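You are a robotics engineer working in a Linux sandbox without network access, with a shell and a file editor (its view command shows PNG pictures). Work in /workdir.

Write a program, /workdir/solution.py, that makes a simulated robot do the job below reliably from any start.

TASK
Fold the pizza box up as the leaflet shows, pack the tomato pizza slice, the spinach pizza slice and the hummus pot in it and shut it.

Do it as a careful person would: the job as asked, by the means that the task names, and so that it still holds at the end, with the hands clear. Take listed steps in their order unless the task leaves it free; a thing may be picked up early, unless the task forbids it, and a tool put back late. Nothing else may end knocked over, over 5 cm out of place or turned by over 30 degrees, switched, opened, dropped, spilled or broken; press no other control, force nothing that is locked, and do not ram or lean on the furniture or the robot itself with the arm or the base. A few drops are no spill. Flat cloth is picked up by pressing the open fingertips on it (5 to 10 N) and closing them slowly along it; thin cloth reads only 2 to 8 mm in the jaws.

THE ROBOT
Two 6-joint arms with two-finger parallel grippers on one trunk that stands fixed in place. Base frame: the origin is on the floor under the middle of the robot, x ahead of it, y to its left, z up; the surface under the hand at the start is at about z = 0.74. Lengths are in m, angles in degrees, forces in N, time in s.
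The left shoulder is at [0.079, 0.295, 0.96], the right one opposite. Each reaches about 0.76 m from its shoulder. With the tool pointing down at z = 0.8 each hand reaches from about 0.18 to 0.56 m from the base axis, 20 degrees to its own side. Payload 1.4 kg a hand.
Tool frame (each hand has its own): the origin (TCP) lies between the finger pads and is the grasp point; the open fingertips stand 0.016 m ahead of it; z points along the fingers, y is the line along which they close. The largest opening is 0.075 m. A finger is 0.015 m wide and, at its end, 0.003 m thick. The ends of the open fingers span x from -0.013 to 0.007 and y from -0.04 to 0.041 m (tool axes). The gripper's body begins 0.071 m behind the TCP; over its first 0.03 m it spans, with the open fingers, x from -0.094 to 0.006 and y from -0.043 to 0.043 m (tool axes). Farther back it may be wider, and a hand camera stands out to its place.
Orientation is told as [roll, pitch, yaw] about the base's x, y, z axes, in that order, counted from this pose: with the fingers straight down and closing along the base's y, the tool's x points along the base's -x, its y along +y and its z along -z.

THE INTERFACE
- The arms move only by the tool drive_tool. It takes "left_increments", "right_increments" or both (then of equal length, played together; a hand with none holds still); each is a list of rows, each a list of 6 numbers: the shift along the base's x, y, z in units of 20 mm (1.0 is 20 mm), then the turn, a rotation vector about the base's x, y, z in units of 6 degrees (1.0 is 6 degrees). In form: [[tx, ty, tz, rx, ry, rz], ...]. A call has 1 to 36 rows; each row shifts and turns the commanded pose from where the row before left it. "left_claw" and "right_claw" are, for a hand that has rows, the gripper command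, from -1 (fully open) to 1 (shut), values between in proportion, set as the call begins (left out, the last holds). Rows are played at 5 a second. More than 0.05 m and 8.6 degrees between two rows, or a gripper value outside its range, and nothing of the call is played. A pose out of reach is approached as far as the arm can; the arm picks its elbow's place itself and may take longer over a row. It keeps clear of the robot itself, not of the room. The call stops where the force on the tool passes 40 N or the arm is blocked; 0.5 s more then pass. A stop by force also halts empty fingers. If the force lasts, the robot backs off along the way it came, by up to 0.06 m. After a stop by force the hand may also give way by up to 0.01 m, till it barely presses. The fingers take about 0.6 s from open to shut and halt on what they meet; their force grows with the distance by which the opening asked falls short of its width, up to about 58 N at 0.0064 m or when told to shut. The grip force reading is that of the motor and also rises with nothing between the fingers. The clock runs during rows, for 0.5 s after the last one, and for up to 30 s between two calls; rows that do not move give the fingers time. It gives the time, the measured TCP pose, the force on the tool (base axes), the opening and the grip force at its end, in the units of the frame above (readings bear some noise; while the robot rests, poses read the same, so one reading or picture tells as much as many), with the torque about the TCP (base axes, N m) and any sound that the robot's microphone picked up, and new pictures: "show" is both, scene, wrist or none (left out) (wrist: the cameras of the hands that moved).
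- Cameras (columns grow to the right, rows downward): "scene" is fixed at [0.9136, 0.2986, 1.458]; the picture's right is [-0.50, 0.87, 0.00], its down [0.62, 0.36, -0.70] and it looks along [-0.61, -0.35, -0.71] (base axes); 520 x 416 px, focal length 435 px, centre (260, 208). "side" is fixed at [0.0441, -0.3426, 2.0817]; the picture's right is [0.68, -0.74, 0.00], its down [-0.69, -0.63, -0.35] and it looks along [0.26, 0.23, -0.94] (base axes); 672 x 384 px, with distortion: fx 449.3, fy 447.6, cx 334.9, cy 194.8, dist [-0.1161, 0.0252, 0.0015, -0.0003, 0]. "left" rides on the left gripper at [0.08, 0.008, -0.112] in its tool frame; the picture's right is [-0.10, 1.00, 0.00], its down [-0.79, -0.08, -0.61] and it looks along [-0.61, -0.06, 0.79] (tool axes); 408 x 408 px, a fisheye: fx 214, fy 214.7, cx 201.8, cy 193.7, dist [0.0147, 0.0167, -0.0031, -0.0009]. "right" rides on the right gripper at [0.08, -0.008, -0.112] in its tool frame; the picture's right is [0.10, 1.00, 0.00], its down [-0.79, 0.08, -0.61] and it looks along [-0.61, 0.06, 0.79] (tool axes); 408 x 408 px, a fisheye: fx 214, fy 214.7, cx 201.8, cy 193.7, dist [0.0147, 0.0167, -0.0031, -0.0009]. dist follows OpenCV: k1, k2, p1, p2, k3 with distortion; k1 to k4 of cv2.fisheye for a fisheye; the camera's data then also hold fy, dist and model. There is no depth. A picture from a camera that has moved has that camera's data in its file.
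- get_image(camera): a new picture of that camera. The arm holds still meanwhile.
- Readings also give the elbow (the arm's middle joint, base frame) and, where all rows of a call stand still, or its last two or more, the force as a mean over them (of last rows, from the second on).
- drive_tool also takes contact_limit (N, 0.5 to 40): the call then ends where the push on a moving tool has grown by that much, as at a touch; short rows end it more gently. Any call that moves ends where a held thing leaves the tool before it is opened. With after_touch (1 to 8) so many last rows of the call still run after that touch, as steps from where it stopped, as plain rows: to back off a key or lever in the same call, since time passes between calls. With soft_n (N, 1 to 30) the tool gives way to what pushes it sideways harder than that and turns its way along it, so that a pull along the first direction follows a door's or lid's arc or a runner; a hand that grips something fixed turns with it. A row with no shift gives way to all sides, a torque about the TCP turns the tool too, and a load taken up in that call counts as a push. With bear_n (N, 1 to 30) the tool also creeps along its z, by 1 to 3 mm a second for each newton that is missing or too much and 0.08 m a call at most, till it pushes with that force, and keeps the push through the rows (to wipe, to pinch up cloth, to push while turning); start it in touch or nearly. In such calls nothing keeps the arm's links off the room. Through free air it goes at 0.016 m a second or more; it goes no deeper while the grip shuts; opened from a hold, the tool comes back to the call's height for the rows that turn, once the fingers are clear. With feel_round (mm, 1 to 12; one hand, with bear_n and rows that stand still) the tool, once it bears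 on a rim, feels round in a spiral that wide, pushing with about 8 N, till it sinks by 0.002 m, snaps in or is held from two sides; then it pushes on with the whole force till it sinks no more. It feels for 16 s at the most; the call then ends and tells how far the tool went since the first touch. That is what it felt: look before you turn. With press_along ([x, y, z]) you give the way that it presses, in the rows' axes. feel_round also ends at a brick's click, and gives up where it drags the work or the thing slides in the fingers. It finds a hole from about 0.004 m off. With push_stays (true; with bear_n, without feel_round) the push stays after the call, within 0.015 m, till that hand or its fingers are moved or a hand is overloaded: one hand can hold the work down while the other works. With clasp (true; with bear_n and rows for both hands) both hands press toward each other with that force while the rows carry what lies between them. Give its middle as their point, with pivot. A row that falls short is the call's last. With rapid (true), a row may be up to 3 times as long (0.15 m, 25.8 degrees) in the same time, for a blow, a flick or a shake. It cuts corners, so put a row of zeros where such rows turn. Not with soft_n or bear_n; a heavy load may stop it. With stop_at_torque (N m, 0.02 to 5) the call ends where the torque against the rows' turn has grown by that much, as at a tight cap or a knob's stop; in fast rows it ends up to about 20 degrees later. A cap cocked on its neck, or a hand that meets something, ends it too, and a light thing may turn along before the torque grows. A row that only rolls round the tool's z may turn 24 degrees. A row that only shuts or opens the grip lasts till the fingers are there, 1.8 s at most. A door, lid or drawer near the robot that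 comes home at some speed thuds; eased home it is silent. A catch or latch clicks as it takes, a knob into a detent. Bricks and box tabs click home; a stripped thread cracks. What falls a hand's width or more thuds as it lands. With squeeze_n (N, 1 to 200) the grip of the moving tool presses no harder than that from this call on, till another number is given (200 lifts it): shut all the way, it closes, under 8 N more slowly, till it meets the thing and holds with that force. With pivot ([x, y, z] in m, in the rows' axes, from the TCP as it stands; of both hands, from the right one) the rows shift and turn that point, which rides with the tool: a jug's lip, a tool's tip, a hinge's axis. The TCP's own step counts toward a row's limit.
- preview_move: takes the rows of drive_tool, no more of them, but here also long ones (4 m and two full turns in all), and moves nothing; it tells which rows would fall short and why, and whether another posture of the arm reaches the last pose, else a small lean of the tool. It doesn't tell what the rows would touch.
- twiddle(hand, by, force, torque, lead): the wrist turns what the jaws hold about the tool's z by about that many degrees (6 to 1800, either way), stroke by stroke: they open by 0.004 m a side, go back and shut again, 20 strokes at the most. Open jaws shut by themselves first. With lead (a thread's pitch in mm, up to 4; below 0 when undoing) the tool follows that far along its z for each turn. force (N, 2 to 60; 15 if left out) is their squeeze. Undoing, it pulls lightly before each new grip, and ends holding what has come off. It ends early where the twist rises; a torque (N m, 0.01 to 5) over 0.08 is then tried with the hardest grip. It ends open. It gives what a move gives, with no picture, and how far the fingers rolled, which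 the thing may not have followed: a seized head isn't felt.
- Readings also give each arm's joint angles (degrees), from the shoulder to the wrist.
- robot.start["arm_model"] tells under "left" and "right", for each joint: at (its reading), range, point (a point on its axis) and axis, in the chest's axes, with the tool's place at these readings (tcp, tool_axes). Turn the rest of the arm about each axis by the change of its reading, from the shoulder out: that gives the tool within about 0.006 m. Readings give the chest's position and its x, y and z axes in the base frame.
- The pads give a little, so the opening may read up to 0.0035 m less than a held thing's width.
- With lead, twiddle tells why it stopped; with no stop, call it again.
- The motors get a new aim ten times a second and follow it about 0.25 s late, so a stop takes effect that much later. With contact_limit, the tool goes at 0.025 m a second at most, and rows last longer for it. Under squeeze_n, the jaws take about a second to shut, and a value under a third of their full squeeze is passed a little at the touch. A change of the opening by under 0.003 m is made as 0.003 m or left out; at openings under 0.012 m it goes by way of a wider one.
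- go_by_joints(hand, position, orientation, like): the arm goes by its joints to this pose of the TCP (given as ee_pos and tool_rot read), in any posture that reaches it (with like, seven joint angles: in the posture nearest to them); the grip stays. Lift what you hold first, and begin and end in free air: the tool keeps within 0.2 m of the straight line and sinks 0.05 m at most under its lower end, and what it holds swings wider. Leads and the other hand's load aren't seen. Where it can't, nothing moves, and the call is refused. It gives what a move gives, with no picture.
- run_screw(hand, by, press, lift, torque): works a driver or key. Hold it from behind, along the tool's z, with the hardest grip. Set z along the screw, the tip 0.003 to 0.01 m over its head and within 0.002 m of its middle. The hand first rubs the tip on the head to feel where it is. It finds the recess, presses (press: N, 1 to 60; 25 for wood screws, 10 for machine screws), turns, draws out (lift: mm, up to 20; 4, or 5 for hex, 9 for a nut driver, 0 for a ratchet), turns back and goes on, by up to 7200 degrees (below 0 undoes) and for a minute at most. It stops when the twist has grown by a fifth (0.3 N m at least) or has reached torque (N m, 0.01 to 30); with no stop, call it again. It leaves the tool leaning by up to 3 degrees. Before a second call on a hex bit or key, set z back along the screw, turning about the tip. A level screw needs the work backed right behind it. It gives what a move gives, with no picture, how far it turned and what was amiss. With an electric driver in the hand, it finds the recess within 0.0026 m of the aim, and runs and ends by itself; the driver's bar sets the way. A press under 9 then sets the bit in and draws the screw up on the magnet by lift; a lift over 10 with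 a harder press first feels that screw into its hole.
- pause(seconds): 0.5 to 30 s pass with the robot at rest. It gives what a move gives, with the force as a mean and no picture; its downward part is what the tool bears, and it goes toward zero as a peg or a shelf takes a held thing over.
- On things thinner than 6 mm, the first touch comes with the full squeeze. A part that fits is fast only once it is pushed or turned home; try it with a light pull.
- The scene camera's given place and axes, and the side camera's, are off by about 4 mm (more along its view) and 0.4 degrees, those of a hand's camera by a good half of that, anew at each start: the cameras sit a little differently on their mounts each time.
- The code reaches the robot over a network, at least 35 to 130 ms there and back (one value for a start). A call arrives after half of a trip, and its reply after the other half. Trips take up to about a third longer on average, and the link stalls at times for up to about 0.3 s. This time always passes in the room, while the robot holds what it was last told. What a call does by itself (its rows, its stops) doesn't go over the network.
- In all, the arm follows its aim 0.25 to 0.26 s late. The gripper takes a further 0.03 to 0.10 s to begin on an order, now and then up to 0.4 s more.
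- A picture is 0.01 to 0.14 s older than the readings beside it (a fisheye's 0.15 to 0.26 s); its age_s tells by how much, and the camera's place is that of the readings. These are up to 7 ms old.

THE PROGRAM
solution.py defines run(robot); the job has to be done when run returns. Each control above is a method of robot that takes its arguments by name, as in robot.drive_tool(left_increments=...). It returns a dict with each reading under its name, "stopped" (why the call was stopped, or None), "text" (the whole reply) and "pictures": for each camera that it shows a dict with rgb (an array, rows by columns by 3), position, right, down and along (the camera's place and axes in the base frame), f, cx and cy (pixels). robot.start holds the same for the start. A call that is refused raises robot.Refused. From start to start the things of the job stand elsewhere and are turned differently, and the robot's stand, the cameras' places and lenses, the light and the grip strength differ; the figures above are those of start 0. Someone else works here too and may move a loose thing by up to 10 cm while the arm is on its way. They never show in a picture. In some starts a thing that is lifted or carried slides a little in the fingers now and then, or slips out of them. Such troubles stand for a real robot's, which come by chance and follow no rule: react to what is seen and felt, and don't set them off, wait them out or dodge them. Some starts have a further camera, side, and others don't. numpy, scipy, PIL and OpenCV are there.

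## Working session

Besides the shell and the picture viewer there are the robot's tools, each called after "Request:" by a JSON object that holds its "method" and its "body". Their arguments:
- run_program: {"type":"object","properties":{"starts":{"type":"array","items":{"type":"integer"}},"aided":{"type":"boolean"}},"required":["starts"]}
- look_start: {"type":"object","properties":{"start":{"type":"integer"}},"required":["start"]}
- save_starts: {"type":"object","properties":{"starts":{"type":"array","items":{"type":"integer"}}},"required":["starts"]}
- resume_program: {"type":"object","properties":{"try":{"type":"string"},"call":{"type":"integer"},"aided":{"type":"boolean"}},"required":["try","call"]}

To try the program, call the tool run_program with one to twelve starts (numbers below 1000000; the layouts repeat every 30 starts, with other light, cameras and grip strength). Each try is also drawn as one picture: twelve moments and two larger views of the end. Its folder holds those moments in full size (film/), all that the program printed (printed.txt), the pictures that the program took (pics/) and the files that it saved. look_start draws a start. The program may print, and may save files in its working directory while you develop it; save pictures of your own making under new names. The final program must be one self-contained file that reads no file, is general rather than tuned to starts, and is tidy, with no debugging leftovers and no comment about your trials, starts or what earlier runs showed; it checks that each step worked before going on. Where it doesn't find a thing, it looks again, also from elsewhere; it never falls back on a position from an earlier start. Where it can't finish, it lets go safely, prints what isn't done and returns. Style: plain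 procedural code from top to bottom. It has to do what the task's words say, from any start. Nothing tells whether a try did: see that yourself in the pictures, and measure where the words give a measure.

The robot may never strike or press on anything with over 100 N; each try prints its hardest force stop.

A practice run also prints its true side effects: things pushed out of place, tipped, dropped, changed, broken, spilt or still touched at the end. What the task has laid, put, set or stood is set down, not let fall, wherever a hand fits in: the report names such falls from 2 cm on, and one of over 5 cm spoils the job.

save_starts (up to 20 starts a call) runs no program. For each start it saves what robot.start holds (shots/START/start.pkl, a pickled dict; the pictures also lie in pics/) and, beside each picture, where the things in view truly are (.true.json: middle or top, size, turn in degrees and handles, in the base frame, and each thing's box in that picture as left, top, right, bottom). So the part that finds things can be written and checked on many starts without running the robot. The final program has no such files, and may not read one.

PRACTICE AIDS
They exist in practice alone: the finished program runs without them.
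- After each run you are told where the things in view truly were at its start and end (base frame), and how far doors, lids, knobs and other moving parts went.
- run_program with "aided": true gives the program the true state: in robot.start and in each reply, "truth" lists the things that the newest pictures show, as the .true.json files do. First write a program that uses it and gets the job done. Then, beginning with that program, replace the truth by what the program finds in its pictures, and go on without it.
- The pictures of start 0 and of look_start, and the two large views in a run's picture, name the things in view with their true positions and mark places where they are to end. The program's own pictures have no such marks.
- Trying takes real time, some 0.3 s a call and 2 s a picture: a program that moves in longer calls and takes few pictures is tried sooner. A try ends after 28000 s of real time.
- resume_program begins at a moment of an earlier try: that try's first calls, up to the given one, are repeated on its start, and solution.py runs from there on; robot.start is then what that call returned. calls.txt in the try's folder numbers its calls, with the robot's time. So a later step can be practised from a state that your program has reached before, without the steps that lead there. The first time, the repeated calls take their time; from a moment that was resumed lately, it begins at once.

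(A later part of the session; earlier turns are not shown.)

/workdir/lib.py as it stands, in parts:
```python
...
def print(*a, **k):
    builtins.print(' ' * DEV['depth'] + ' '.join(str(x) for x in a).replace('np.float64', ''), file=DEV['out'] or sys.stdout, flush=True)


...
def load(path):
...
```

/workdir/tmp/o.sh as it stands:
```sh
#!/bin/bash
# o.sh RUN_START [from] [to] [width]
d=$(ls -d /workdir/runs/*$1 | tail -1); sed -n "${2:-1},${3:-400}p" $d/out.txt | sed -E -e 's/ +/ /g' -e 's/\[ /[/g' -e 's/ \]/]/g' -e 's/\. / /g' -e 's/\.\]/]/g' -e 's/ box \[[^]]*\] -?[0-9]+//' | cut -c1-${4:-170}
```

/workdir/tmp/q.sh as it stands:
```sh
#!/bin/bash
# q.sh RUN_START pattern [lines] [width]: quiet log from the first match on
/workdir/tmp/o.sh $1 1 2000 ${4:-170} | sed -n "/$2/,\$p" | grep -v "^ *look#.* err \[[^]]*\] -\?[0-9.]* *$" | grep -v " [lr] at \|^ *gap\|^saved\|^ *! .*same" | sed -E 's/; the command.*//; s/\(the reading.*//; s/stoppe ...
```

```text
truly, at the start (base frame, m): pizza box middle [0.453, -0.101, 0.741], turned -173.0 degrees; tomato pizza slice middle [0.373, 0.178, 0.748], turned -4.0 degrees; pizza box inside top [0.453, -0.103, 0.743], turned -173.0 degrees; spinach pizza slice middle [0.525, 0.131, 0.748], turned -103.0 degrees; hummus pot middle [0.601, 0.21, 0.75], turned -94.0 degrees; pizza box right side middle [0.338, -0.116, 0.741], turned to 0.0 degrees (shut 90.0, open 0.0); pizza box right front ear middle [0.324, -0.009, 0.741], turned to -0.0 degrees (shut 90.0, open 0.0); pizza box right back ear middle [0.351, -0.221, 0.741], turned to 0.0 degrees (shut 90.0, open 0.0); small flame crown middle [0.348, 0.462, 0.75], turned -90.0 degrees; pizza box front wall middle [0.44, 0.004, 0.741], turned to -0.0 degrees (shut 90.0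, open 0.0); small enamel disc middle [0.348, 0.39, 0.747], turned -90.0 degrees; pizza box wall top middle [0.436, 0.032, 0.741], turned to -0.0 degrees (shut 90.0, open 0.0); pizza box back wall middle [0.466, -0.207, 0.741], turned to -0.0 degrees (shut 90.0, open 0.0); pizza box inner wall middle [0.433, 0.059, 0.741], turned to 0.0 degrees (shut 90.0, open 0.0); pizza box right lid wing middle [0.374, -0.323, 0.741], turned to 0.0 degrees (shut 90.0, open 0.0); enamel ring middle [0.458, 0.427, 0.747], turned -90.0 degrees
truly, at the end (base frame, m): pan support middle [0.459, 0.294, 0.781], turned 90.0 degrees; small enamel disc middle [0.348, 0.39, 0.747], turned -90.0 degrees; pizza box back wall middle [0.372, -0.123, 0.766], turned to 88.0 degrees (shut 90.0, open 0.0); pan support middle [0.503, 0.294, 0.781], turned 90.0 degrees; pizza box wall top middle [0.353, 0.037, 0.79], turned to 93.0 degrees (shut 90.0, open 0.0); pizza box front wall middle [0.353, 0.04, 0.766], turned to 89.4 degrees (shut 90.0, open 0.0); pizza box inner wall middle [0.354, 0.033, 0.766], turned to 86.2 degrees (shut 90.0, open 0.0); pizza box lid flap middle [0.354, 0.029, 0.764], turned to 85.3 degrees (shut 90.0, open 0.0); pizza box lid middle [0.363, -0.048, 0.787], turned to 94.5 degrees (shut 90.0, open 0.0); pizza box right lid wing middle [0.277, -0.055, 0.768], turned to 90.7 degrees (shut 90.0, open 0.0); pan support middle [0.547, 0.294, 0.781], turned 90.0 degrees; small flame crown middle [0.348, 0.462, 0.75], turned -90.0 degrees; pizza box right side middle [0.271, -0.051, 0.766], turned to 89.6 degrees (shut 90.0, open 0.0); drying block middle [0.525, 0.308, 0.752], turned -90.0 degrees; enamel ring middle [0.458, 0.427, 0.747], turned -90.0 degrees; pan support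 middle [0.592, 0.295, 0.781], turned 93.0 degrees
truly, parts that move: pizza box right side turns from 90 (shut) to 0 (open) degrees: 0 at the start, 0 to 155.1 on the way, 89.6 at the end; pizza box right front ear turns from 90 (shut) to 0 (open) degrees: -0 at the start, -59.3 to 160.5 on the way, 89.6 at the end; pizza box right back ear turns from 90 (shut) to 0 (open) degrees: 0 at the start, -59.2 to 161.2 on the way, 89.5 at the end; pizza box front wall turns from 90 (shut) to 0 (open) degrees: -0 at the start, -2.3 to 90.6 on the way, 89.4 at the end; pizza box wall top turns from 90 (shut) to 0 (open) degrees: -0 at the start, -4.2 to 99.8 on the way, 93 at the end; pizza box back wall turns from 90 (shut) to 0 (open) degrees: -0 at the start, -1.2 to 90.5 on the way, 88 at the end; pizza box inner wall turns from 90 (shut) to 0 (open) degrees: 0 at the start, -0.1 to 109.9 on the way, 86.2 at the end; pizza box right lid wing turns from 90 (shut) to 0 (open) degrees: 0 at the start, 0 to 163 on the way, 90.7 at the end

start 89: the program ran to its end; ended at 1639 s after 881 calls; force stops 1, the hardest at 40 N; side effects: none; picture: runs/121_start89/film.png
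truly, at the start (base frame, m): pizza box middle [0.452, -0.122, 0.741], turned 156.0 degrees; tomato pizza slice middle [0.383, 0.239, 0.748], turned -170.0 degrees; pizza box inside top [0.451, -0.123, 0.743], turned 156.0 degrees; spinach pizza slice middle [0.574, 0.12, 0.748], turned 164.0 degrees; hummus pot middle [0.374, 0.123, 0.75], turned 155.0 degrees; pizza box right side middle [0.346, -0.074, 0.741], turned to 0.0 degrees (shut 90.0, open 0.0); pizza box right back ear middle [0.303, -0.17, 0.741], turned to 0.0 degrees (shut 90.0, open 0.0); small flame crown middle [0.348, 0.412, 0.75], turned -90.0 degrees; pizza box right front ear middle [0.391, 0.024, 0.741], turned to -0.0 degrees (shut 90.0, open 0.0); pizza box back wall middle [0.408, -0.218, 0.741], turned to -0.0 degrees (shut 90.0, open 0.0); burner body middle [0.513, 0.58, 0.788], turned -90.0 degrees; small enamel disc middle [0.348, 0.34, 0.747], turned -90.0 degrees; pizza box right lid wing middle [0.268, -0.269, 0.741], turned to 0.0 degrees (shut 90.0, open 0.0); pizza box front wall middle [0.496, -0.025, 0.741], turned to -0.0 degrees (shut 90.0, open 0.0); enamel ring middle [0.458, 0.377, 0.747], turned -90.0 degrees; pizza box wall top middle [0.508, 0.0, 0.741], turned to -0.0 degrees (shut 90.0, open 0.0)
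truly, at the end (base frame, m): pan support middle [0.459, 0.244, 0.781], turned 90.0 degrees; small enamel disc middle [0.348, 0.34, 0.747], turned -90.0 degrees; pizza box right back ear middle [0.318, -0.125, 0.766], turned to 89.4 degrees (shut 90.0, open 0.0); pan support middle [0.503, 0.244, 0.781], turned 90.0 degrees; pizza box back wall middle [0.382, -0.122, 0.766], turned to 87.5 degrees (shut 90.0, open 0.0); small flame crown middle [0.348, 0.412, 0.75], turned -90.0 degrees; pizza box wall top middle [0.366, 0.038, 0.79], turned to 92.8 degrees (shut 90.0, open 0.0); pizza box front wall middle [0.366, 0.041, 0.766], turned to 89.4 degrees (shut 90.0, open 0.0); enamel ring middle [0.458, 0.377, 0.747], turned -90.0 degrees; pan support middle [0.547, 0.244, 0.781], turned 90.0 degrees; pizza box inner wall middle [0.366, 0.034, 0.766], turned to 86.3 degrees (shut 90.0, open 0.0); pizza box right lid wing middle [0.288, -0.053, 0.769], turned to 91.5 degrees (shut 90.0, open 0.0); pizza box lid flap middle [0.367, 0.03, 0.764], turned to 85.0 degrees (shut 90.0, open 0.0); pizza box lid middle [0.375, -0.047, 0.787], turned to 94.7 degrees (shut 90.0, open 0.0); drying block middle [0.525, 0.258, 0.752], turned -90.0 degrees; pizza box right side middle [0.283, -0.049, 0.766], turned to 89.6 degrees (shut 90.0, open 0.0)
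truly, parts that move: pizza box right side turns from 90 (shut) to 0 (open) degrees: 0 at the start, 0 to 157.1 on the way, 89.6 at the end; pizza box right back ear turns from 90 (shut) to 0 (open) degrees: 0 at the start, -65 to 160.8 on the way, 89.4 at the end; pizza box right front ear turns from 90 (shut) to 0 (open) degrees: -0 at the start, -65 to 160.6 on the way, 89.6 at the end; pizza box back wall turns from 90 (shut) to 0 (open) degrees: -0 at the start, -1.2 to 90.5 on the way, 87.5 at the end; pizza box right lid wing turns from 90 (shut) to 0 (open) degrees: 0 at the start, 0 to 163.3 on the way, 91.5 at the end; pizza box front wall turns from 90 (shut) to 0 (open) degrees: -0 at the start, -3.4 to 90.6 on the way, 89.4 at the end; pizza box wall top turns from 90 (shut) to 0 (open) degrees: -0 at the start, -3.8 to 101.4 on the way, 92.8 at the end; pizza box lid turns from 90 (shut) to 0 (open) degrees: 0 at the start, -0.4 to 94.7 on the way, 94.7 at the end

start 78: the program ran to its end; ended at 1567 s after 825 calls; force stops 1, the hardest at 40 N; side effects: none; picture: runs/121_start78/film.png
truly, at the start (base frame, m): pizza box middle [0.464, -0.076, 0.741], turned 169.0 degrees; tomato pizza slice middle [0.352, 0.223, 0.748], turned 156.0 degrees; pizza box inside top [0.463, -0.078, 0.743], turned 169.0 degrees; spinach pizza slice middle [0.751, 0.155, 0.748], turned -111.0 degrees; hummus pot middle [0.64, 0.117, 0.75], turned -96.0 degrees; pizza box right back ear middle [0.329, -0.157, 0.741], turned to 0.0 degrees (shut 90.0, open 0.0); pizza box right side middle [0.35, -0.053, 0.741], turned to 0.0 degrees (shut 90.0, open 0.0); pan support middle [0.459, 0.244, 0.781], turned 90.0 degrees; pizza box right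 front ear middle [0.371, 0.052, 0.741], turned to -0.0 degrees (shut 90.0, open 0.0); pizza box back wall middle [0.443, -0.18, 0.741], turned to -0.0 degrees (shut 90.0, open 0.0); pizza box right lid wing middle [0.318, -0.261, 0.741], turned to 0.0 degrees (shut 90.0, open 0.0); pan support middle [0.503, 0.244, 0.781], turned 90.0 degrees; small enamel disc middle [0.348, 0.34, 0.747], turned -90.0 degrees; pizza box lid middle [0.423, -0.279, 0.741], turned to 0.0 degrees (shut 90.0, open 0.0); pizza box inner wall middle [0.496, 0.082, 0.741], turned to 0.0 degrees (shut 90.0, open 0.0); pizza box wall top middle [0.49, 0.055, 0.741], turned to -0.0 degrees (shut 90.0, open 0.0)
truly, at the end (base frame, m): pizza box middle [0.367, -0.043, 0.741], turned -174.0 degrees; pan support middle [0.459, 0.244, 0.781], turned 90.0 degrees; small enamel disc middle [0.348, 0.34, 0.747], turned -90.0 degrees; pizza box back wall middle [0.375, -0.126, 0.766], turned to 87.4 degrees (shut 90.0, open 0.0); pan support middle [0.503, 0.244, 0.781], turned 90.0 degrees; pizza box wall top middle [0.359, 0.035, 0.79], turned to 93.2 degrees (shut 90.0, open 0.0); small flame crown middle [0.348, 0.412, 0.75], turned -90.0 degrees; pizza box front wall middle [0.358, 0.038, 0.766], turned to 89.4 degrees (shut 90.0, open 0.0); pizza box right lid wing middle [0.281, -0.056, 0.771], turned to 91.7 degrees (shut 90.0, open 0.0); pizza box lid middle [0.367, -0.051, 0.79], turned to 93.1 degrees (shut 90.0, open 0.0); pizza box inner wall middle [0.359, 0.031, 0.766], turned to 85.9 degrees (shut 90.0, open 0.0); pizza box lid flap middle [0.359, 0.026, 0.769], turned to 86.6 degrees (shut 90.0, open 0.0); enamel ring middle [0.458, 0.377, 0.747], turned -90.0 degrees; pizza box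 right side middle [0.275, -0.053, 0.766], turned to 89.6 degrees (shut 90.0, open 0.0); pan support middle [0.547, 0.244, 0.781], turned 90.0 degrees; drying block middle [0.525, 0.258, 0.752], turned -90.0 degrees
truly, parts that move: pizza box right back ear turns from 90 (shut) to 0 (open) degrees: 0 at the start, -53.2 to 160.5 on the way, 89.4 at the end; pizza box right side turns from 90 (shut) to 0 (open) degrees: 0 at the start, 0 to 153.5 on the way, 89.6 at the end; pizza box right front ear turns from 90 (shut) to 0 (open) degrees: -0 at the start, -53.3 to 159.7 on the way, 89.6 at the end; pizza box back wall turns from 90 (shut) to 0 (open) degrees: -0 at the start, -1.2 to 90.5 on the way, 87.4 at the end; pizza box right lid wing turns from 90 (shut) to 0 (open) degrees: 0 at the start, 0 to 163.9 on the way, 91.7 at the end; pizza box lid turns from 90 (shut) to 0 (open) degrees: 0 at the start, -0.5 to 94.4 on the way, 93.1 at the end; pizza box inner wall turns from 90 (shut) to 0 (open) degrees: 0 at the start, -0.3 to 110.5 on the way, 85.9 at the end; pizza box wall top turns from 90 (shut) to 0 (open) degrees: -0 at the start, -4.2 to 103.5 on the way, 93.2 at the end
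```

```bash
cd /workdir && tmp/q.sh 121_start73 "> survey" 90 190 | head -90
```

```text
> survey 
 shares [0.86, 0.91, 0.82, 0.88] 0.33000000000000024 [490 -261] 9.34837888685209
 food#0 tomato 3.58 err [2 -2] 1
 food#1 spinac 3.62 err [-0 -1] 0
 food#2 hummus 3.81 err [4 -2]
> raise_near_side 
 station start 0.440 -0.235 9 cost 22, here 168
 > slide_blank 
 > press_down right -20 -25 8
 station start 0.440 -0.247 10 cost 24, here 27
 > slide_blank 
 > press_down right -20 -25 8
 station start 0.440 -0.247 10 cost 25, here 17
 > first_lift near side 0 5
 pinched 0.2, inner finger at [1 0.8 2.2]
 rolled [(0.2), (-0.1), (-0.4), (-3.5), (-4.6), (-4.6), (-4.6)]
 station start 0.440 -0.247 10 cost 24, here 24
 > press_down left 0 60 25
 look#8 left 0.73err [-1 -2] 0.1 {ns: 15} 
 > sweep near side -35 155
 swept to 172 lever 21 extra -0.2
 look#10 right 0.59err [-19 -3] -5.9 {ns: 56} OFF {nfe: -6/-0, ns: 76/56, nbe: -23/0}
> raise_near_side 
 station start 0.440 -0.235 12 cost 20, here 18
 > press_down left 0 60 25
 look#11 left 0.59err [-21 -3] -3.3 OFF {nfe: -5/-0, ns: 67/56, nbe: -23/0}
 > sweep near side -35 162
 look#12 right 0.57err [-19 -2] -3.3 OFF {nfe: -6/-0, ns: 68/56, nbe: -24/0}
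 swept to 181 lever 27 extra -2.0
 look#13 right 0.60err [-33 -0] -7.3 OFF {nfe: -16/-0, ns: 90/56}
> raise_far_side 
 station sides 0.400 -0.185 0 cost 4, here 43
 > carry_box 
 look#14 right 0.77 the box has been moved
 ! Halted the box has been moved
> clear_hands 
look#15 left,right,scene,side 0.82err [2 -2] -0.1 OFF {nfe: -17/-0, ns: 85/56}
> raise_far_side 
 station sides 0.400 -0.185 0 cost 4, here 300
 > carry_box 
 look#16 right 0.63err [0 -2] 0.2 OFF {nfe: -16/-0, ns: 92/56}
 look#17 right,scene,side 0.79 the box has been moved
 ! Halted the box has been moved
> clear_hands 
look#18 left,right,scene,side 0.83err [2 -2] 0.5 {ns: 44} OFF {nfe: -16/-1, ns: 92/44}
> raise_far_side 
 station sides 0.400 -0.185 0 cost 4, here 74
 > carry_box 
 look#19 right 0.63err [1 -2] 0.7 OFF {nfe: -16/-1, ns: 91/44}
 look#20 right,scene,side 0.81 the box has been moved
 ! Halted the box has been moved
> clear_hands 
look#21 left,right,scene,side 0.83err [2 -3] 0.7 OFF {nfe: -16/-1, ns: 94/44}
> raise_far_side 
 station sides 0.400 -0.185 0 cost 4, here 41
 > carry_box 
 look#22 right 0.66err [0 -2] 0.9 OFF {nfe: -15/-1, ns: 93/44}
 look#23 right,scene,side 0.81 the box has been moved
 ! Halted the box has been moved
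> clear_hands 
look#24 left,right,scene,side 0.83err [2 -3] 0.7 OFF {nfe: -15/-1, ns: 94/44}
> raise_far_side 
 station sides 0.400 -0.185 0 cost 4, here 40
 > carry_box 
 look#25 right 0.65err [1 -2] 0.9 OFF {nfe: -14/-1, ns: 92/44}
 look#26 right,scene,side 0.81 the box has been moved
 ! Halted the box has been moved
> clear_hands 
look#27 left,right,scene,side 0.83err [2 -3] 0.7 OFF {nfe: -14/-1, ns: 94/44}
> raise_far_side 
 station sides 0.400 -0.185 0 cost 4, here 40
 > carry_box 
 look#28 right 0.64err [1 -2] 0.9 OFF {nfe: -14/-1, ns: 91/44}
 look#29 right,scene,side 0.81err [2 -3] -0.2 OFF {nfe: -13/-1, ns: 92/44}
 station sides 0.400 -0.185 0 cost 4, here 37
 > carry_box 
 look#30 right 0.67err [1 -3] -0.2 OFF {nfe: -13/-1, ns: 93/44}
 look#31 right,scene,side 0.80 the box has been moved
 ! Halted the box has been moved
> clear_hands 
look#32 left,right,scene,side 0.83err [2 -2] -0.2 OFF {nfe: -12/-1, ns: 94/44}
NOT DONE far side
> clear_hands 
end: call 258 t 518.7 real 480 s cpu 91 s
```

View /workdir/runs/121_start73/film.png

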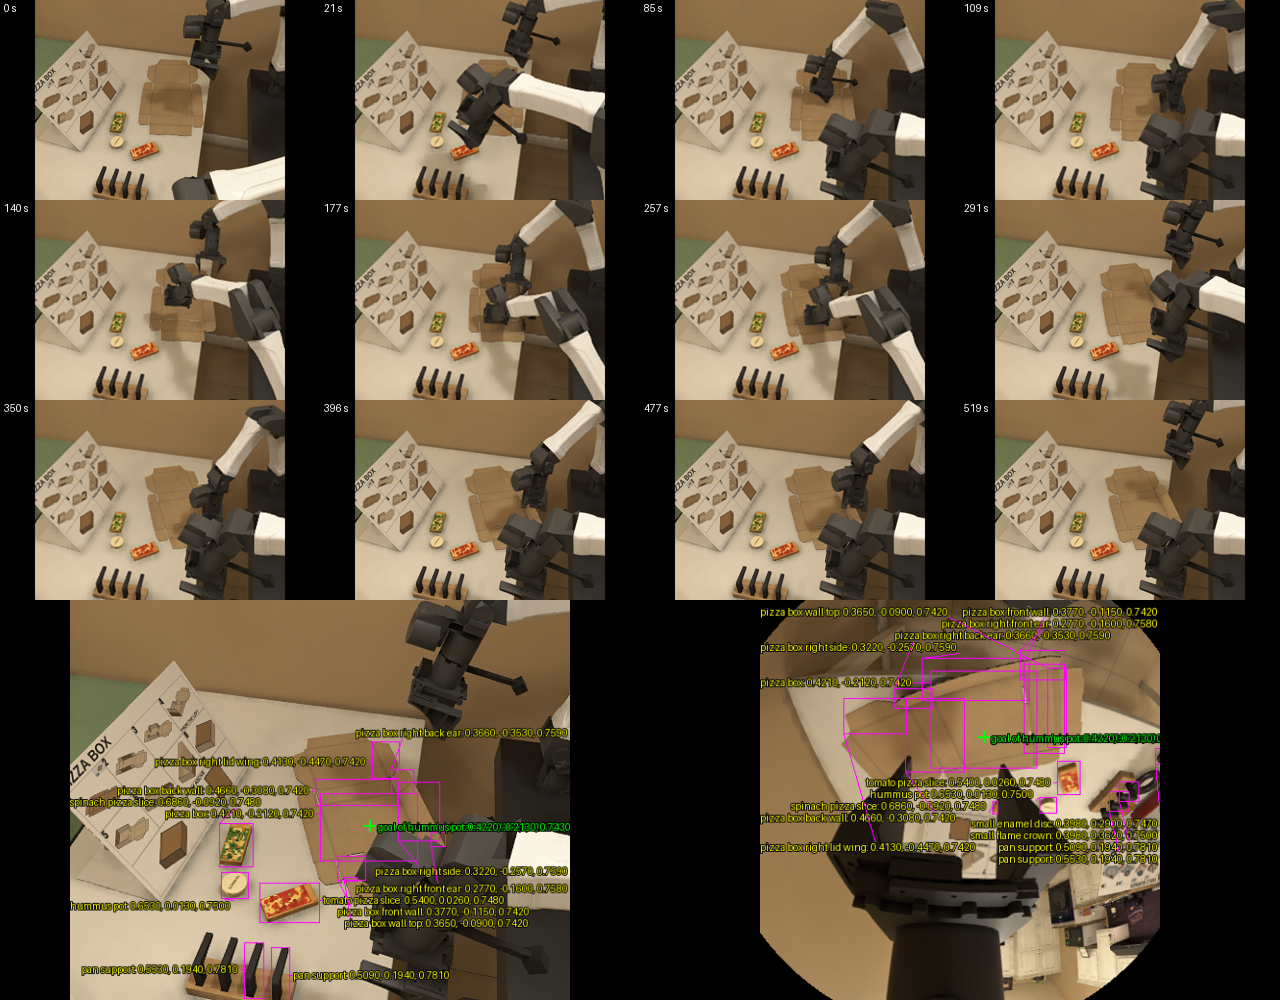

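```bash
cd /workdir && sed -n '/> first_lift near side/,/> raise_far_side/p' runs/121_start73/out.txt | cut -c1-200 | head -30; python3 - <<'EOF'
import pickle,numpy as np
np.set_printoptions(suppress=True,precision=0,linewidth=200)
D=pickle.load(open('/workdir/runs/121_start73/drive.pkl','rb'))
L=pickle.load(open('/workdir/runs/121_start73/log.pkl','rb'))
a,b=L[8]['call'],L[10]['call']
for r in D:
    if a-1<=r['call']<=b: print(r['call'],r['hand'][0],'gap',r['gap'],'F',np.array(r['force']),'push',r['push'][:3],'went',r['went'][:3]*1000,r['line'][-1])
EOF
cat > tmp/shares.py <<'EOF'
import sys,glob,re
import numpy as np
rows=[]
for pat in sys.argv[1:]:
  for d in sorted(glob.glob('runs/'+pat)):
    step=''
    for l in open(d+'/out.txt'):
        if l.strip().startswith('> '): step=l.split()[1]
        m=re.search(r'look#(\d+) (\S+) ([\d.]+) corr.*err \[\s*(\S+)\s+(\S+)\s*\] (\S+)',l)
        if m: rows.append((float(m[3]),d[5:],m[1],m[2],step,float(m[4]),float(m[5]),float(m[6])))
s=np.array([r[0] for r in rows])
print(len(s),'quantiles',np.quantile(s,[0.005,0.01,0.02,0.05,0.1,0.25,0.5]))
for r in sorted(rows):
    if r[0]<0.66 or abs(r[7])>2.2: print(*r)
EOF
python3 tmp/shares.py '120_start*' '121_start*' '117_start*' | head -70
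```

```text
 > first_lift near side 0 5
  look#7 right 0.56 corr [1. 1. 1.] box [0.435, -0.24] 10 err [ 0. -3.] 0.3  
  pinched 0.2, inner finger at [1.  0.8 2.2]
  rolled [(0.2), (-0.1), (-0.4), (-3.5), (-4.6), (-4.6), (-4.6)]
 station start 0.440 -0.247 10 cost 24, here 24
 > press_down left 0 60 25
  look#8 left 0.73 corr [ 1.  2. -1.] box [0.436, -0.24] 10 err [-1. -2.] 0.1 {ns: 15} 
 > sweep near side -35 155
  look#9 right 0.72 corr [-1. -1.  2.] box [0.436, -0.24] 10 err [ 0. -0.] -0.2  
  swept to 172 lever 21 extra -0.2
 look#10 right 0.59 corr [-6.  1. -4.] box [0.454, -0.232] 17 err [-19.  -3.] -5.9 {ns: 56} OFF {nfe: -6/-0, ns: 76/56, nbe: -23/0}
saved 02_raise_near_side at call 97 t 201.1
> raise_near_side 
 station start 0.440 -0.235 12 cost 20, here 18
 > press_down left 0 60 25
  look#11 left 0.59 corr [-7. -2. -2.] box [0.454, -0.232] 17 err [-21.  -3.] -3.3  OFF {nfe: -5/-0, ns: 67/56, nbe: -23/0}
 > sweep near side -35 162
  look#12 right 0.57 corr [-0. -0. -1.] box [0.454, -0.232] 17 err [-19.  -2.] -3.3  OFF {nfe: -6/-0, ns: 68/56, nbe: -24/0}
  swept to 181 lever 27 extra -2.0
 look#13 right 0.60 corr [-5.  1. -5.] box [0.465, -0.227] 22 err [-33.  -0.] -7.3  OFF {nfe: -16/-0, ns: 90/56}
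saved 03_raise_near_side at call 127 t 265.7
> raise_far_side 
60 l gap [ 120. -425. -133.] F [-1. -0.  3.] push [0. 0. 0.] went [ 124. -427. -117.] move:866
62 l gap [ -7.   2. -95.] F [-1.  1.  3.] push [0. 0. 0.] went [ -1.  -1. -78.] move:866
63 l gap [ -1.   1. -14.] F [-1.  3.  3.] push [0. 0. 0.] went [ 1. -0. -0.] settle:895
64 l gap [ -5.   2. -15.] F [-4.  5.  3.] push [0. 0. 0.] went [-0.  0. -1.] settle:895
65 l gap [ -5.   2. -14.] F [-4.  5.  3.] push [0. 0. 0.] went [-0.  0. -0.] settle:895
66 l gap [ -5.   2. -13.] F [-5.  5.  3.] push [0. 0. 0.] went [-0. -0. -0.] settle:895
67 l gap [ -3.   2. -14.] F [-2.  2.  2.] push [0. 0. 0.] went [ 0.  0. -0.] settle:895
68 l gap [ -3.   2. -24.] F [-5.  3.  5.] push [0. 0. 0.] went [ -0.   1. -11.] move:866
69 l gap [-42.  59. -87.] F [-1.  0. 11.] push [  0.   0. -12.] went [-3.  3. -8.] press_down:1266
70 l gap [-39.  56. -77.] F [ 1. -1. 11.] push [  0.   0. -25.] went [-0.  0.  0.] lean_on:832
71 r gap [-22.  72. -38.] F [-0. -1.  3.] push [0. 0. 0.] went [-18.  69. -34.] move:866
73 r gap [ -4.   9. -55.] F [ 0. -0.  1.] push [0. 0. 0.] went [ -0.   6. -52.] move:866
74 r gap [ -3.   2. -25.] F [ 0. -0.  1.] push [0. 0. 0.] went [ -0.  -1. -22.] move:866
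75 r gap [52.  2.  8.] F [-6. -1.  1.] push [4. 1. 0.] went [16.  2.  1.] go:1540
76 r gap [51.  4. 29.] F [-5. -3. -4.] push [4. 1. 0.] went [ 6. -0.  9.] go:1540
77 r gap [48.  6. 29.] F [-5. -3. -5.] push [4. 1. 1.] went [7. 0. 8.] go:1540
78 r gap [44.  7. 21.] F [-8. -3. -3.] push [ 4.  1. -0.] went [7. 0. 6.] go:1540
79 r gap [33.  9. 13.] F [-9. -1. -1.] push [ 3.  1. -0.] went [7. 1. 6.] go:1540
80 r gap [31.  9. 10.] F [-9. -2.  0.] push [ 3.  0. -0.] went [7. 1. 4.] go:1540
81 r gap [31.  9.  7.] F [-9. -2.  1.] push [ 2.  0. -0.] went [7. 1. 2.] go:1540
82 r gap [38.  9.  5.] F [-10.  -1.   3.] push [ 3.  1. -1.] went [9. 2. 2.] go:1540
83 r gap [30.  8. -0.] F [-10.  -1.   2.] push [ 3.  0. -2.] went [ 2.  1. -3.] go:1540
84 r gap [39.  7.  1.] F [-10.  -1.   4.] push [ 3.  1. -2.] went [ 4.  1. -1.] go:1540
85 r gap [39.  6. -0.] F [-10.  -2.   4.] push [ 3.  1. -2.] went [ 3.  1. -2.] go:1540
86 r gap [40.  6. -1.] F [-10.  -2.   5.] push [ 3.  1. -3.] went [-0.  0. -3.] go:1540
87 r gap [44.  5. -0.] F [-10.  -1.   5.] push [ 4.  1. -3.] went [ 1.  0. -2.] go:1540
88 r gap [36.  5. -5.] F [-4. -3.  8.] push [ 4.  1. -4.] went [-0.  0. -3.] go:1540
89 r gap [41.  5. -5.] F [-5. -2.  8.] push [ 5.  1. -4.] went [ 0.  0. -3.] go:1540
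90 r gap [44.  5. -5.] F [-7. -2.  7.] push [ 5.  1. -5.] went [-1.  0. -4.] go:1540
91 r gap [51.  1. -3.] F [-5. -1.  7.] push [ 6.  1. -6.] went [ 7. -2. -3.] go:1540
92 r gap [ 56.   3. -10.] F [-12.  -2.   7.] push [  7.   1. -12.] went [  3.   0. -12.] go:1540
93 r gap [-20.  -1.  24.] F [ 5. -1. -3.] push [0. 0. 0.] went [-22.  -1.  16.] go:1540
94 r gap [-8. -1. 85.] F [-1.  1. -3.] push [0. 0. 0.] went [-13.   0.  75.] move:866
2721 quantiles [0.57  0.582 0.6   0.65  0.69  0.75  0.83 ]
0.56 120_start54 26 right twist_ear 5.0 -3.0 -0.2
0.56 120_start57 5 right first_lift -1.0 6.0 -0.2
0.56 120_start59 13 right first_lift -3.0 -0.0 -0.2
0.56 121_start50 5 right first_lift 6.0 -1.0 0.9
0.56 121_start73 7 right first_lift 0.0 -3.0 0.3
0.57 117_start17 3 right first_lift 2.0 -1.0 0.1
0.57 117_start5 71 left pick 12.0 -24.0 3.5
0.57 117_start5 76 left pick -0.0 -23.0 -0.2
0.57 117_start8 14 right first_lift 4.0 -5.0 -0.4
0.57 120_start30 5 right first_lift -1.0 1.0 -0.6
0.57 120_start31 6 right first_lift 0.0 6.0 0.0
0.57 120_start55 5 right first_lift 1.0 -1.0 -0.2
0.57 121_start49 12 right first_lift -3.0 3.0 0.2
0.57 121_start73 12 right sweep -19.0 -2.0 -3.3
0.57 121_start78 14 right first_lift 3.0 2.0 1.0
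0.57 121_start78 5 right first_lift 3.0 2.0 0.7
0.57 121_start89 25 right twist_ear -6.0 1.0 0.8
0.58 117_start10 7 right sweep 6.0 -2.0 -0.1
0.58 117_start11 5 right first_lift 0.0 3.0 -0.7
0.58 117_start13 15 right first_lift 6.0 2.0 0.4
0.58 117_start15 7 right sweep -2.0 -0.0 0.1
0.58 117_start5 72 left pick 10.0 -25.0 3.9
0.58 120_start30 12 right first_lift 2.0 -0.0 -0.4
0.58 120_start54 7 right first_lift 8.0 -0.0 0.5
0.58 120_start59 14 right first_lift -1.0 -1.0 -0.9
0.58 121_start46 13 right first_lift 0.0 -1.0 -0.6
0.58 121_start50 23 right twist_ear 6.0 1.0 0.4
0.58 121_start83 12 right first_lift 1.0 -0.0 0.2
0.59 117_start11 65 left pick 4.0 -8.0 -0.4
0.59 117_start13 29 right twist_ear 3.0 1.0 1.4
0.59 117_start15 12 right first_lift -6.0 -1.0 -0.4
0.59 117_start4 20 right first_lift 8.0 -4.0 0.3
0.59 120_start48 13 right first_lift 3.0 1.0 -0.2
0.59 120_start48 26 right twist_ear 1.0 3.0 1.3
0.59 120_start52 14 right first_lift 1.0 3.0 0.4
0.59 120_start56 6 left press_down 2.0 -3.0 -0.2
0.59 120_start57 21 right twist_ear -2.0 8.0 0.8
0.59 120_start57 7 right sweep -1.0 4.0 0.1
0.59 121_start49 7 right sweep -4.0 3.0 -0.4
0.59 121_start66 7 right first_lift -7.0 1.0 0.1
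0.59 121_start71 11 right first_lift 3.0 3.0 -1.5
0.59 121_start73 10 right sweep -19.0 -3.0 -5.9
0.59 121_start73 11 left press_down -21.0 -3.0 -3.3
0.59 121_start83 5 right first_lift 5.0 1.0 -0.4
0.6 117_start10 11 right first_lift 2.0 -4.0 -0.5
0.6 117_start10 12 right first_lift 5.0 -5.0 -1.5
0.6 117_start10 25 right twist_ear 5.0 3.0 0.5
0.6 117_start17 20 right twist_ear 4.0 -2.0 1.2
0.6 117_start21 23 right twist_ear 7.0 1.0 0.9
0.6 117_start8 12 right first_lift 2.0 -7.0 -0.8
0.6 117_start9 5 right first_lift -2.0 7.0 -0.6
0.6 117_start9 6 right first_lift -2.0 6.0 0.1
0.6 120_start48 17 right first_lift 5.0 1.0 0.2
0.6 120_start57 12 right first_lift -0.0 5.0 0.3
0.6 120_start57 14 right sweep -0.0 5.0 0.1
0.6 120_start58 3 right first_lift 5.0 3.0 0.4
0.6 120_start59 17 right first_lift -3.0 -1.0 -0.6
0.6 121_start49 45 right sweep -7.0 4.0 0.0
0.6 121_start67 12 right first_lift 5.0 1.0 0.5
0.6 121_start71 5 right first_lift -3.0 2.0 -0.8
0.6 121_start72 29 right twist_ear -17.0 -2.0 -1.9
0.6 121_start73 13 right sweep -33.0 -0.0 -7.3
0.6 121_start78 16 right first_lift 6.0 1.0 -0.3
0.6 121_start83 11 right first_lift 3.0 -1.0 -0.1
0.61 117_start13 85 left put 41.0 -5.0 -5.4
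0.61 117_start21 11 right first_lift 10.0 1.0 0.3
0.61 117_start9 12 right first_lift 1.0 2.0 0.1
0.61 120_start30 22 right twist_ear 2.0 3.0 0.1
0.61 120_start48 15 right first_lift 2.0 2.0 0.2
```

```bash
cd /workdir && cat > tmp/holds.py <<'EOF'
import sys,glob,pickle
import numpy as np
np.set_printoptions(suppress=True,precision=0,linewidth=200)
def hd(T): return np.degrees(np.arctan2(T[1,0],T[0,0]))
for pat in sys.argv[1:]:
  for d in sorted(glob.glob('runs/'+pat)):
    D=pickle.load(open(d+'/drive.pkl','rb')); L=pickle.load(open(d+'/log.pkl','rb'))
    out=[]
    for k,r in enumerate(D):
        if r['hand']=='left' and any(l.startswith('press_down') for l in r['line']) and r['line'][-1].startswith('lean_on'):
            who=[l.split(':')[0] for l in r['line'] if l.split(':')[0] in('raise_side','fold_ears','raise_lid_parts','stand_back')]
            if not who: continue
            nxt=[q for q in D[k+1:] if q['hand']=='left' and any(l.startswith('let_up') for l in q['line'])]
            if not nxt: continue
            a=[l for l in L if l['call']<=r['call']][-1]['true_box']; b=[l for l in L if l['call']<=nxt[0]['call']][-1]['true_box']
            out.append(f"{who[0][6:9]} {r['force'][2]:.0f}N {np.linalg.norm((a-b)[:2,3])*1000:.0f}mm {hd(b)-hd(a):.0f}d")
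    print(d[5:],' | '.join(out))
EOF
python3 tmp/holds.py '120_start*' '121_start*' '117_start*' '114_start13' '112_start13'
```

```text
120_start30 sid 18N 1mm 0d | sid 20N 1mm 0d | ars 14N 18mm 5d | lid 23N 0mm 0d | bac 15N 1mm -1d
120_start31 sid 16N 1mm 0d | sid 15N 2mm -1d | ars 15N 4mm 1d | lid 22N 1mm 0d | lid 23N 0mm -1d | bac 16N 1mm 0d
120_start32 sid 12N 2mm 0d | sid 18N 1mm -1d | ars 15N 14mm 5d | lid 22N 0mm 1d | lid 22N 1mm 0d | bac 16N 0mm 0d
120_start48 sid 16N 3mm 1d | sid 18N 1mm 0d | ars 14N 14mm 4d | lid 22N 1mm 1d | bac 16N 0mm 0d
120_start52 sid 15N 3mm 1d | sid 16N 2mm 0d | ars 14N 6mm 2d | lid 23N 1mm 0d | bac 16N 1mm 0d
120_start54 sid 18N 1mm 1d | sid 17N 5mm -3d | ars 15N 7mm 2d | lid 20N 0mm 1d | bac 16N 1mm 0d
120_start55 sid 14N 3mm 1d | sid 16N 2mm -1d | ars 15N 7mm 2d | lid 24N 1mm 0d | bac 16N 1mm 0d
120_start56 sid 19N 1mm 0d | sid 17N 5mm -2d | ars 15N 16mm 5d | lid 22N 1mm 1d | bac 16N 1mm 0d
120_start57 sid 12N 2mm 1d | sid 15N 3mm -1d | ars 15N 24mm 8d | lid 21N 0mm 0d | bac 15N 1mm 0d
120_start58 sid 15N 3mm 1d | sid 18N 2mm -1d | ars 14N 7mm 3d | lid 22N 0mm 1d | bac 15N 0mm 0d
120_start59 sid 19N 1mm 0d | sid 18N 2mm -1d | ars 16N 13mm 4d | lid 23N 0mm 0d | bac 17N 0mm 0d
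120_start63 sid 15N 3mm 1d | sid 21N 1mm -1d | ars 14N 1mm 1d | lid 21N 1mm 0d | bac 15N 1mm 0d
121_start46 sid 14N 2mm 1d | sid 14N 1mm 0d | ars 16N 29mm 9d | lid 22N 0mm 0d | bac 15N 1mm 0d
121_start49 sid 13N 4mm 1d | sid 12N 6mm -3d | ars 15N 0mm 0d | lid 23N 0mm 1d | bac 17N 1mm 0d
121_start50 sid 14N 3mm 1d | sid 17N 2mm -1d | ars 14N 8mm 3d | lid 23N 1mm 0d | bac 15N 0mm 0d
121_start65 sid 14N 3mm 1d | sid 18N 1mm 0d | ars 14N 4mm 1d | lid 23N 0mm 1d | bac 18N 1mm -1d
121_start66 sid 14N 4mm 2d | sid 15N 5mm -2d | ars 15N 16mm 5d | lid 21N 1mm 0d | bac 15N 1mm 0d
121_start67 sid 19N 1mm 1d | sid 19N 1mm -1d | ars 16N 4mm 1d | lid 23N 1mm 1d | bac 16N 0mm 0d
121_start71 sid 14N 1mm 0d | sid 16N 2mm -1d | ars 14N 16mm 5d | lid 22N 0mm 1d | bac 16N 1mm 0d
121_start72 sid 19N 1mm 0d | sid 17N 2mm -1d | ars 14N 17mm 5d | lid 22N 2mm 1d | bac 16N 1mm 0d
121_start73 sid 11N 20mm 7d | sid 11N 12mm 5d
121_start78 sid 17N 2mm 1d | sid 17N 1mm -1d | ars 14N 17mm 6d | lid 22N 1mm 1d | bac 16N 1mm 0d
121_start83 sid 16N 3mm 2d | sid 15N 2mm 0d | ars 16N 24mm 7d | lid 22N 0mm 0d | bac 16N 1mm 0d
121_start89 sid 21N 1mm 0d | sid 18N 2mm -1d | ars 15N 22mm 7d | lid 24N 1mm 1d | bac 17N 0mm 0d
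117_start10 sid 13N 2mm 1d | sid 17N 7mm -3d | ars 16N 24mm 8d | lid 22N 0mm 0d | bac 15N 1mm 0d
117_start11 sid 12N 2mm 0d | sid 16N 2mm 0d | ars 14N 8mm 2d | lid 22N 1mm 0d | bac 16N 1mm 0d
117_start12 sid 20N 1mm 1d | sid 17N 3mm -1d | ars 15N 10mm 3d | lid 21N 1mm 1d | bac 17N 1mm 0d
117_start13 sid 11N 8mm 3d | sid 15N 7mm -3d | ars 14N 5mm 1d | lid 21N 1mm 1d | bac 16N 0mm 0d
117_start14 sid 24N 0mm 0d | sid 16N 2mm -1d | ars 15N 13mm 4d | lid 21N 0mm 1d | bac 16N 2mm -1d
117_start15 sid 14N 1mm 0d | sid 18N 1mm -1d | ars 14N 2mm 1d | lid 22N 0mm 1d | bac 16N 0mm 0d
117_start17 sid 12N 2mm 0d | sid 14N 4mm -2d | sid 14N 1mm 0d | ars 14N 1mm 0d | lid 24N 0mm 0d | bac 16N 1mm 0d
117_start21 sid 18N 2mm 1d | sid 20N 2mm 0d | ars 16N 8mm 3d | lid 25N 1mm 0d | bac 17N 0mm 0d
117_start4 sid 0N 3mm 1d | sid 2N 3mm 1d | sid 0N 3mm 1d | sid 14N 3mm 1d | sid 19N 1mm 0d | ars 16N 12mm 4d | lid 23N 1mm 0d | bac 17N 1mm 0d
117_start5 sid 13N 2mm 1d | sid 18N 1mm 0d | ars 15N 1mm 0d | lid 24N 1mm 1d | lid 22N 0mm 0d | bac 16N 1mm -1d
117_start8 sid 13N 3mm 1d | sid 18N 2mm -1d | ars 16N 18mm 6d | lid 24N 1mm 1d | bac 17N 1mm 0d
117_start9 sid 14N 3mm 2d | sid 16N 2mm 0d | ars 14N 3mm -1d | lid 21N 1mm 1d | bac 17N 3mm -1d
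112_start13 sid 12N 9mm 3d | sid 14N 4mm -1d | ars 15N 13mm 5d | lid 21N 1mm 2d | bac 14N 1mm 0d
```

```bash
cd /workdir && tmp/q.sh 121_start83 "> pack_next" 170 170 | grep -v "rise\|tip \[" | head -90; python3 - <<'EOF'
import pickle
L=pickle.load(open('/workdir/runs/121_start83/log.pkl','rb'))
last=None
for k,l in enumerate(L):
    t=l['things'].get('drying block')
    if t and (t['centre'],t['yaw'])!=last: print(k,l['call'],t['centre'],t['yaw'],t['size']); last=(t['centre'],t['yaw'])
EOF
```

```text
> pack_next 
 station pack 0.360 -0.075 -10 cost 13, here 34
 > carry_box 
 look#57 right 0.87err [5 6] 1.0 {lid: 0} 
 station pack 0.360 -0.075 -10 cost 13, here 17
 > fetch tomato pizza slice
 grip 21.1 [381.3 77.9] -80 14
 > pick tomato pizza slice 14
 touch 0.4 after 1
 > put tomato pizza slice 14
 STOPPED (left hand): the held thing left the tool
 in hand [-34 34.6] 0.08 was -5.3 to [-21 -38]
 food#6 tomato 0.91 err [0 -2] -4
 food#7 tomato 0.89 err [1 -0] 1
 food#8 tomato 1.09 err [4 4] 7
 t [-17.2 40.1] -99
> pack_next 
 station pack 0.370 -0.038 6 cost 0, here 18
 > carry_box 
 > fetch tomato pizza slice
 grip 38.7 [351.4 -0.3] -3 7
 > pick tomato pizza slice 7
 touch 14.3 after 1
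 grip 39.3 [349.7 -1] -4 7
 > pick tomato pizza slice 7
 look#64 left 0.87err [2 -6] 0.6 {back: 38} 
 touch 2.0 after 1
 touch -0.0 after 1
 > put tomato pizza slice 7
 look#65 left 0.82err [-2 -18] 0.6 OFF {back: 40/36}
 in hand [-1.2 2.2] 0.73 was -4.1 to [-21 -38]
 touch 0.4 after 1
 look#66 left 0.87err [1 -17] 0.7 OFF {back: 40/36}
 t [-18.9 -37.1] -90
> pack_next 
 > fetch spinach pizza slice
 grip -0.5 [566 76.7] 87 0
 > draw_in spinach pizza slice
 touch rating 10.3 ('left', array([-0., -0., 0])) z [0.47, -0.21, -0.86] x [-0.78, 0.35, -0.52]
 touch -8.0 after 2
 grip 6.3 [519.9 64.5] 87 0
 > pick spinach pizza slice 0
 touch -1.0 after 1
 > put spinach pizza slice 0
 in hand [4.3 1.5] 0.76 was 1.2 to [-26 29]
 touch -3.7 after 1
 t [-19.2 -36.9] -91
 s [-29.8 29.1] 89
> pack_next 
 > fetch hummus pot
 grip -0.4 [720 187.2] -15 31
 > draw_in hummus pot
 touch rating -1.1 ('left', array([4.3, 2.6, -0])) z [0.58, -0.1, -0.81] x [0.17, 0.99, -0.0]
 touch -8.9 after 2
 grip -0.6 [670.3 156.8] 0 31
 > draw_in hummus pot
 touch rating 1.1 ('left', array([3.5, 3.5, -0])) z [0.58, 0.07, -0.81] x [-0.48, -0.77, -0.42]
 food#27 hummus 0.55 MISSED err [1 -4]
 food#28 hummus 1.17 err [2 -1]
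 grip -0.5 [672.5 160] -15 27
 > draw_in hummus pot
 touch rating -0.8 ('left', array([4.3, 2.6, -0])) z [0.5, -0.11, -0.86] x [0.22, 0.97, -0.0]
 touch -8.5 after 2
 grip -0.4 [644.3 137.6] -30 31
 > draw_in hummus pot
 touch rating 6.4 ('left', array([5., -0., -0])) z [0.59, 0.05, -0.81] x [-0.81, -0.06, -0.59]
 touch -7.6 after 2
 food#32 hummus 0.41 MISSED err [-1 -9]
 food#33 hummus 1.36 err [4 -2]
 grip 11.1 [616 146.5] 15 31
 > pick hummus pot 31
 food#35 hummus 0.35 MISSED err [-27 27]
 food#36 hummus 0.12 MISSED err [105 -111]
 food#37 hummus 1.34 err [4 -2]
 grip 11.1 [616 146.5] 15 31
 > pick hummus pot 31
 food#39 hummus 0.30 MISSED err [-23 -10]
 food#40 hummus 0.14 MISSED err [34 -18]
 food#41 hummus 1.34 err [4 -2]
 grip 11.1 [616 146.5] 15 31
 > pick hummus pot 31
 food#43 hummus 0.43 MISSED err [-7 -9]
 food#44 hummus 0.14 MISSED err [48 -16]
 food#45 hummus 1.37 err [4 -2]
 grip 11.1 [616 146.5] 15 31
 > draw_in hummus pot
 touch rating 4.8 ('left', array([5., -0., -0])) z [0.51, 0.04, -0.86] x [-0.08, 1.0, -0.0]
 touch -7.9 after 2
 grip 12.7 [611.3 140.6] 15 31
 > pick hummus pot 31
0 10 [0.525, 0.208, 0.752] -90.0 [0.06, 0.176, 0.024]
69 894 [0.472, 0.194, 0.752] -109.0 [0.06, 0.176, 0.024]
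```

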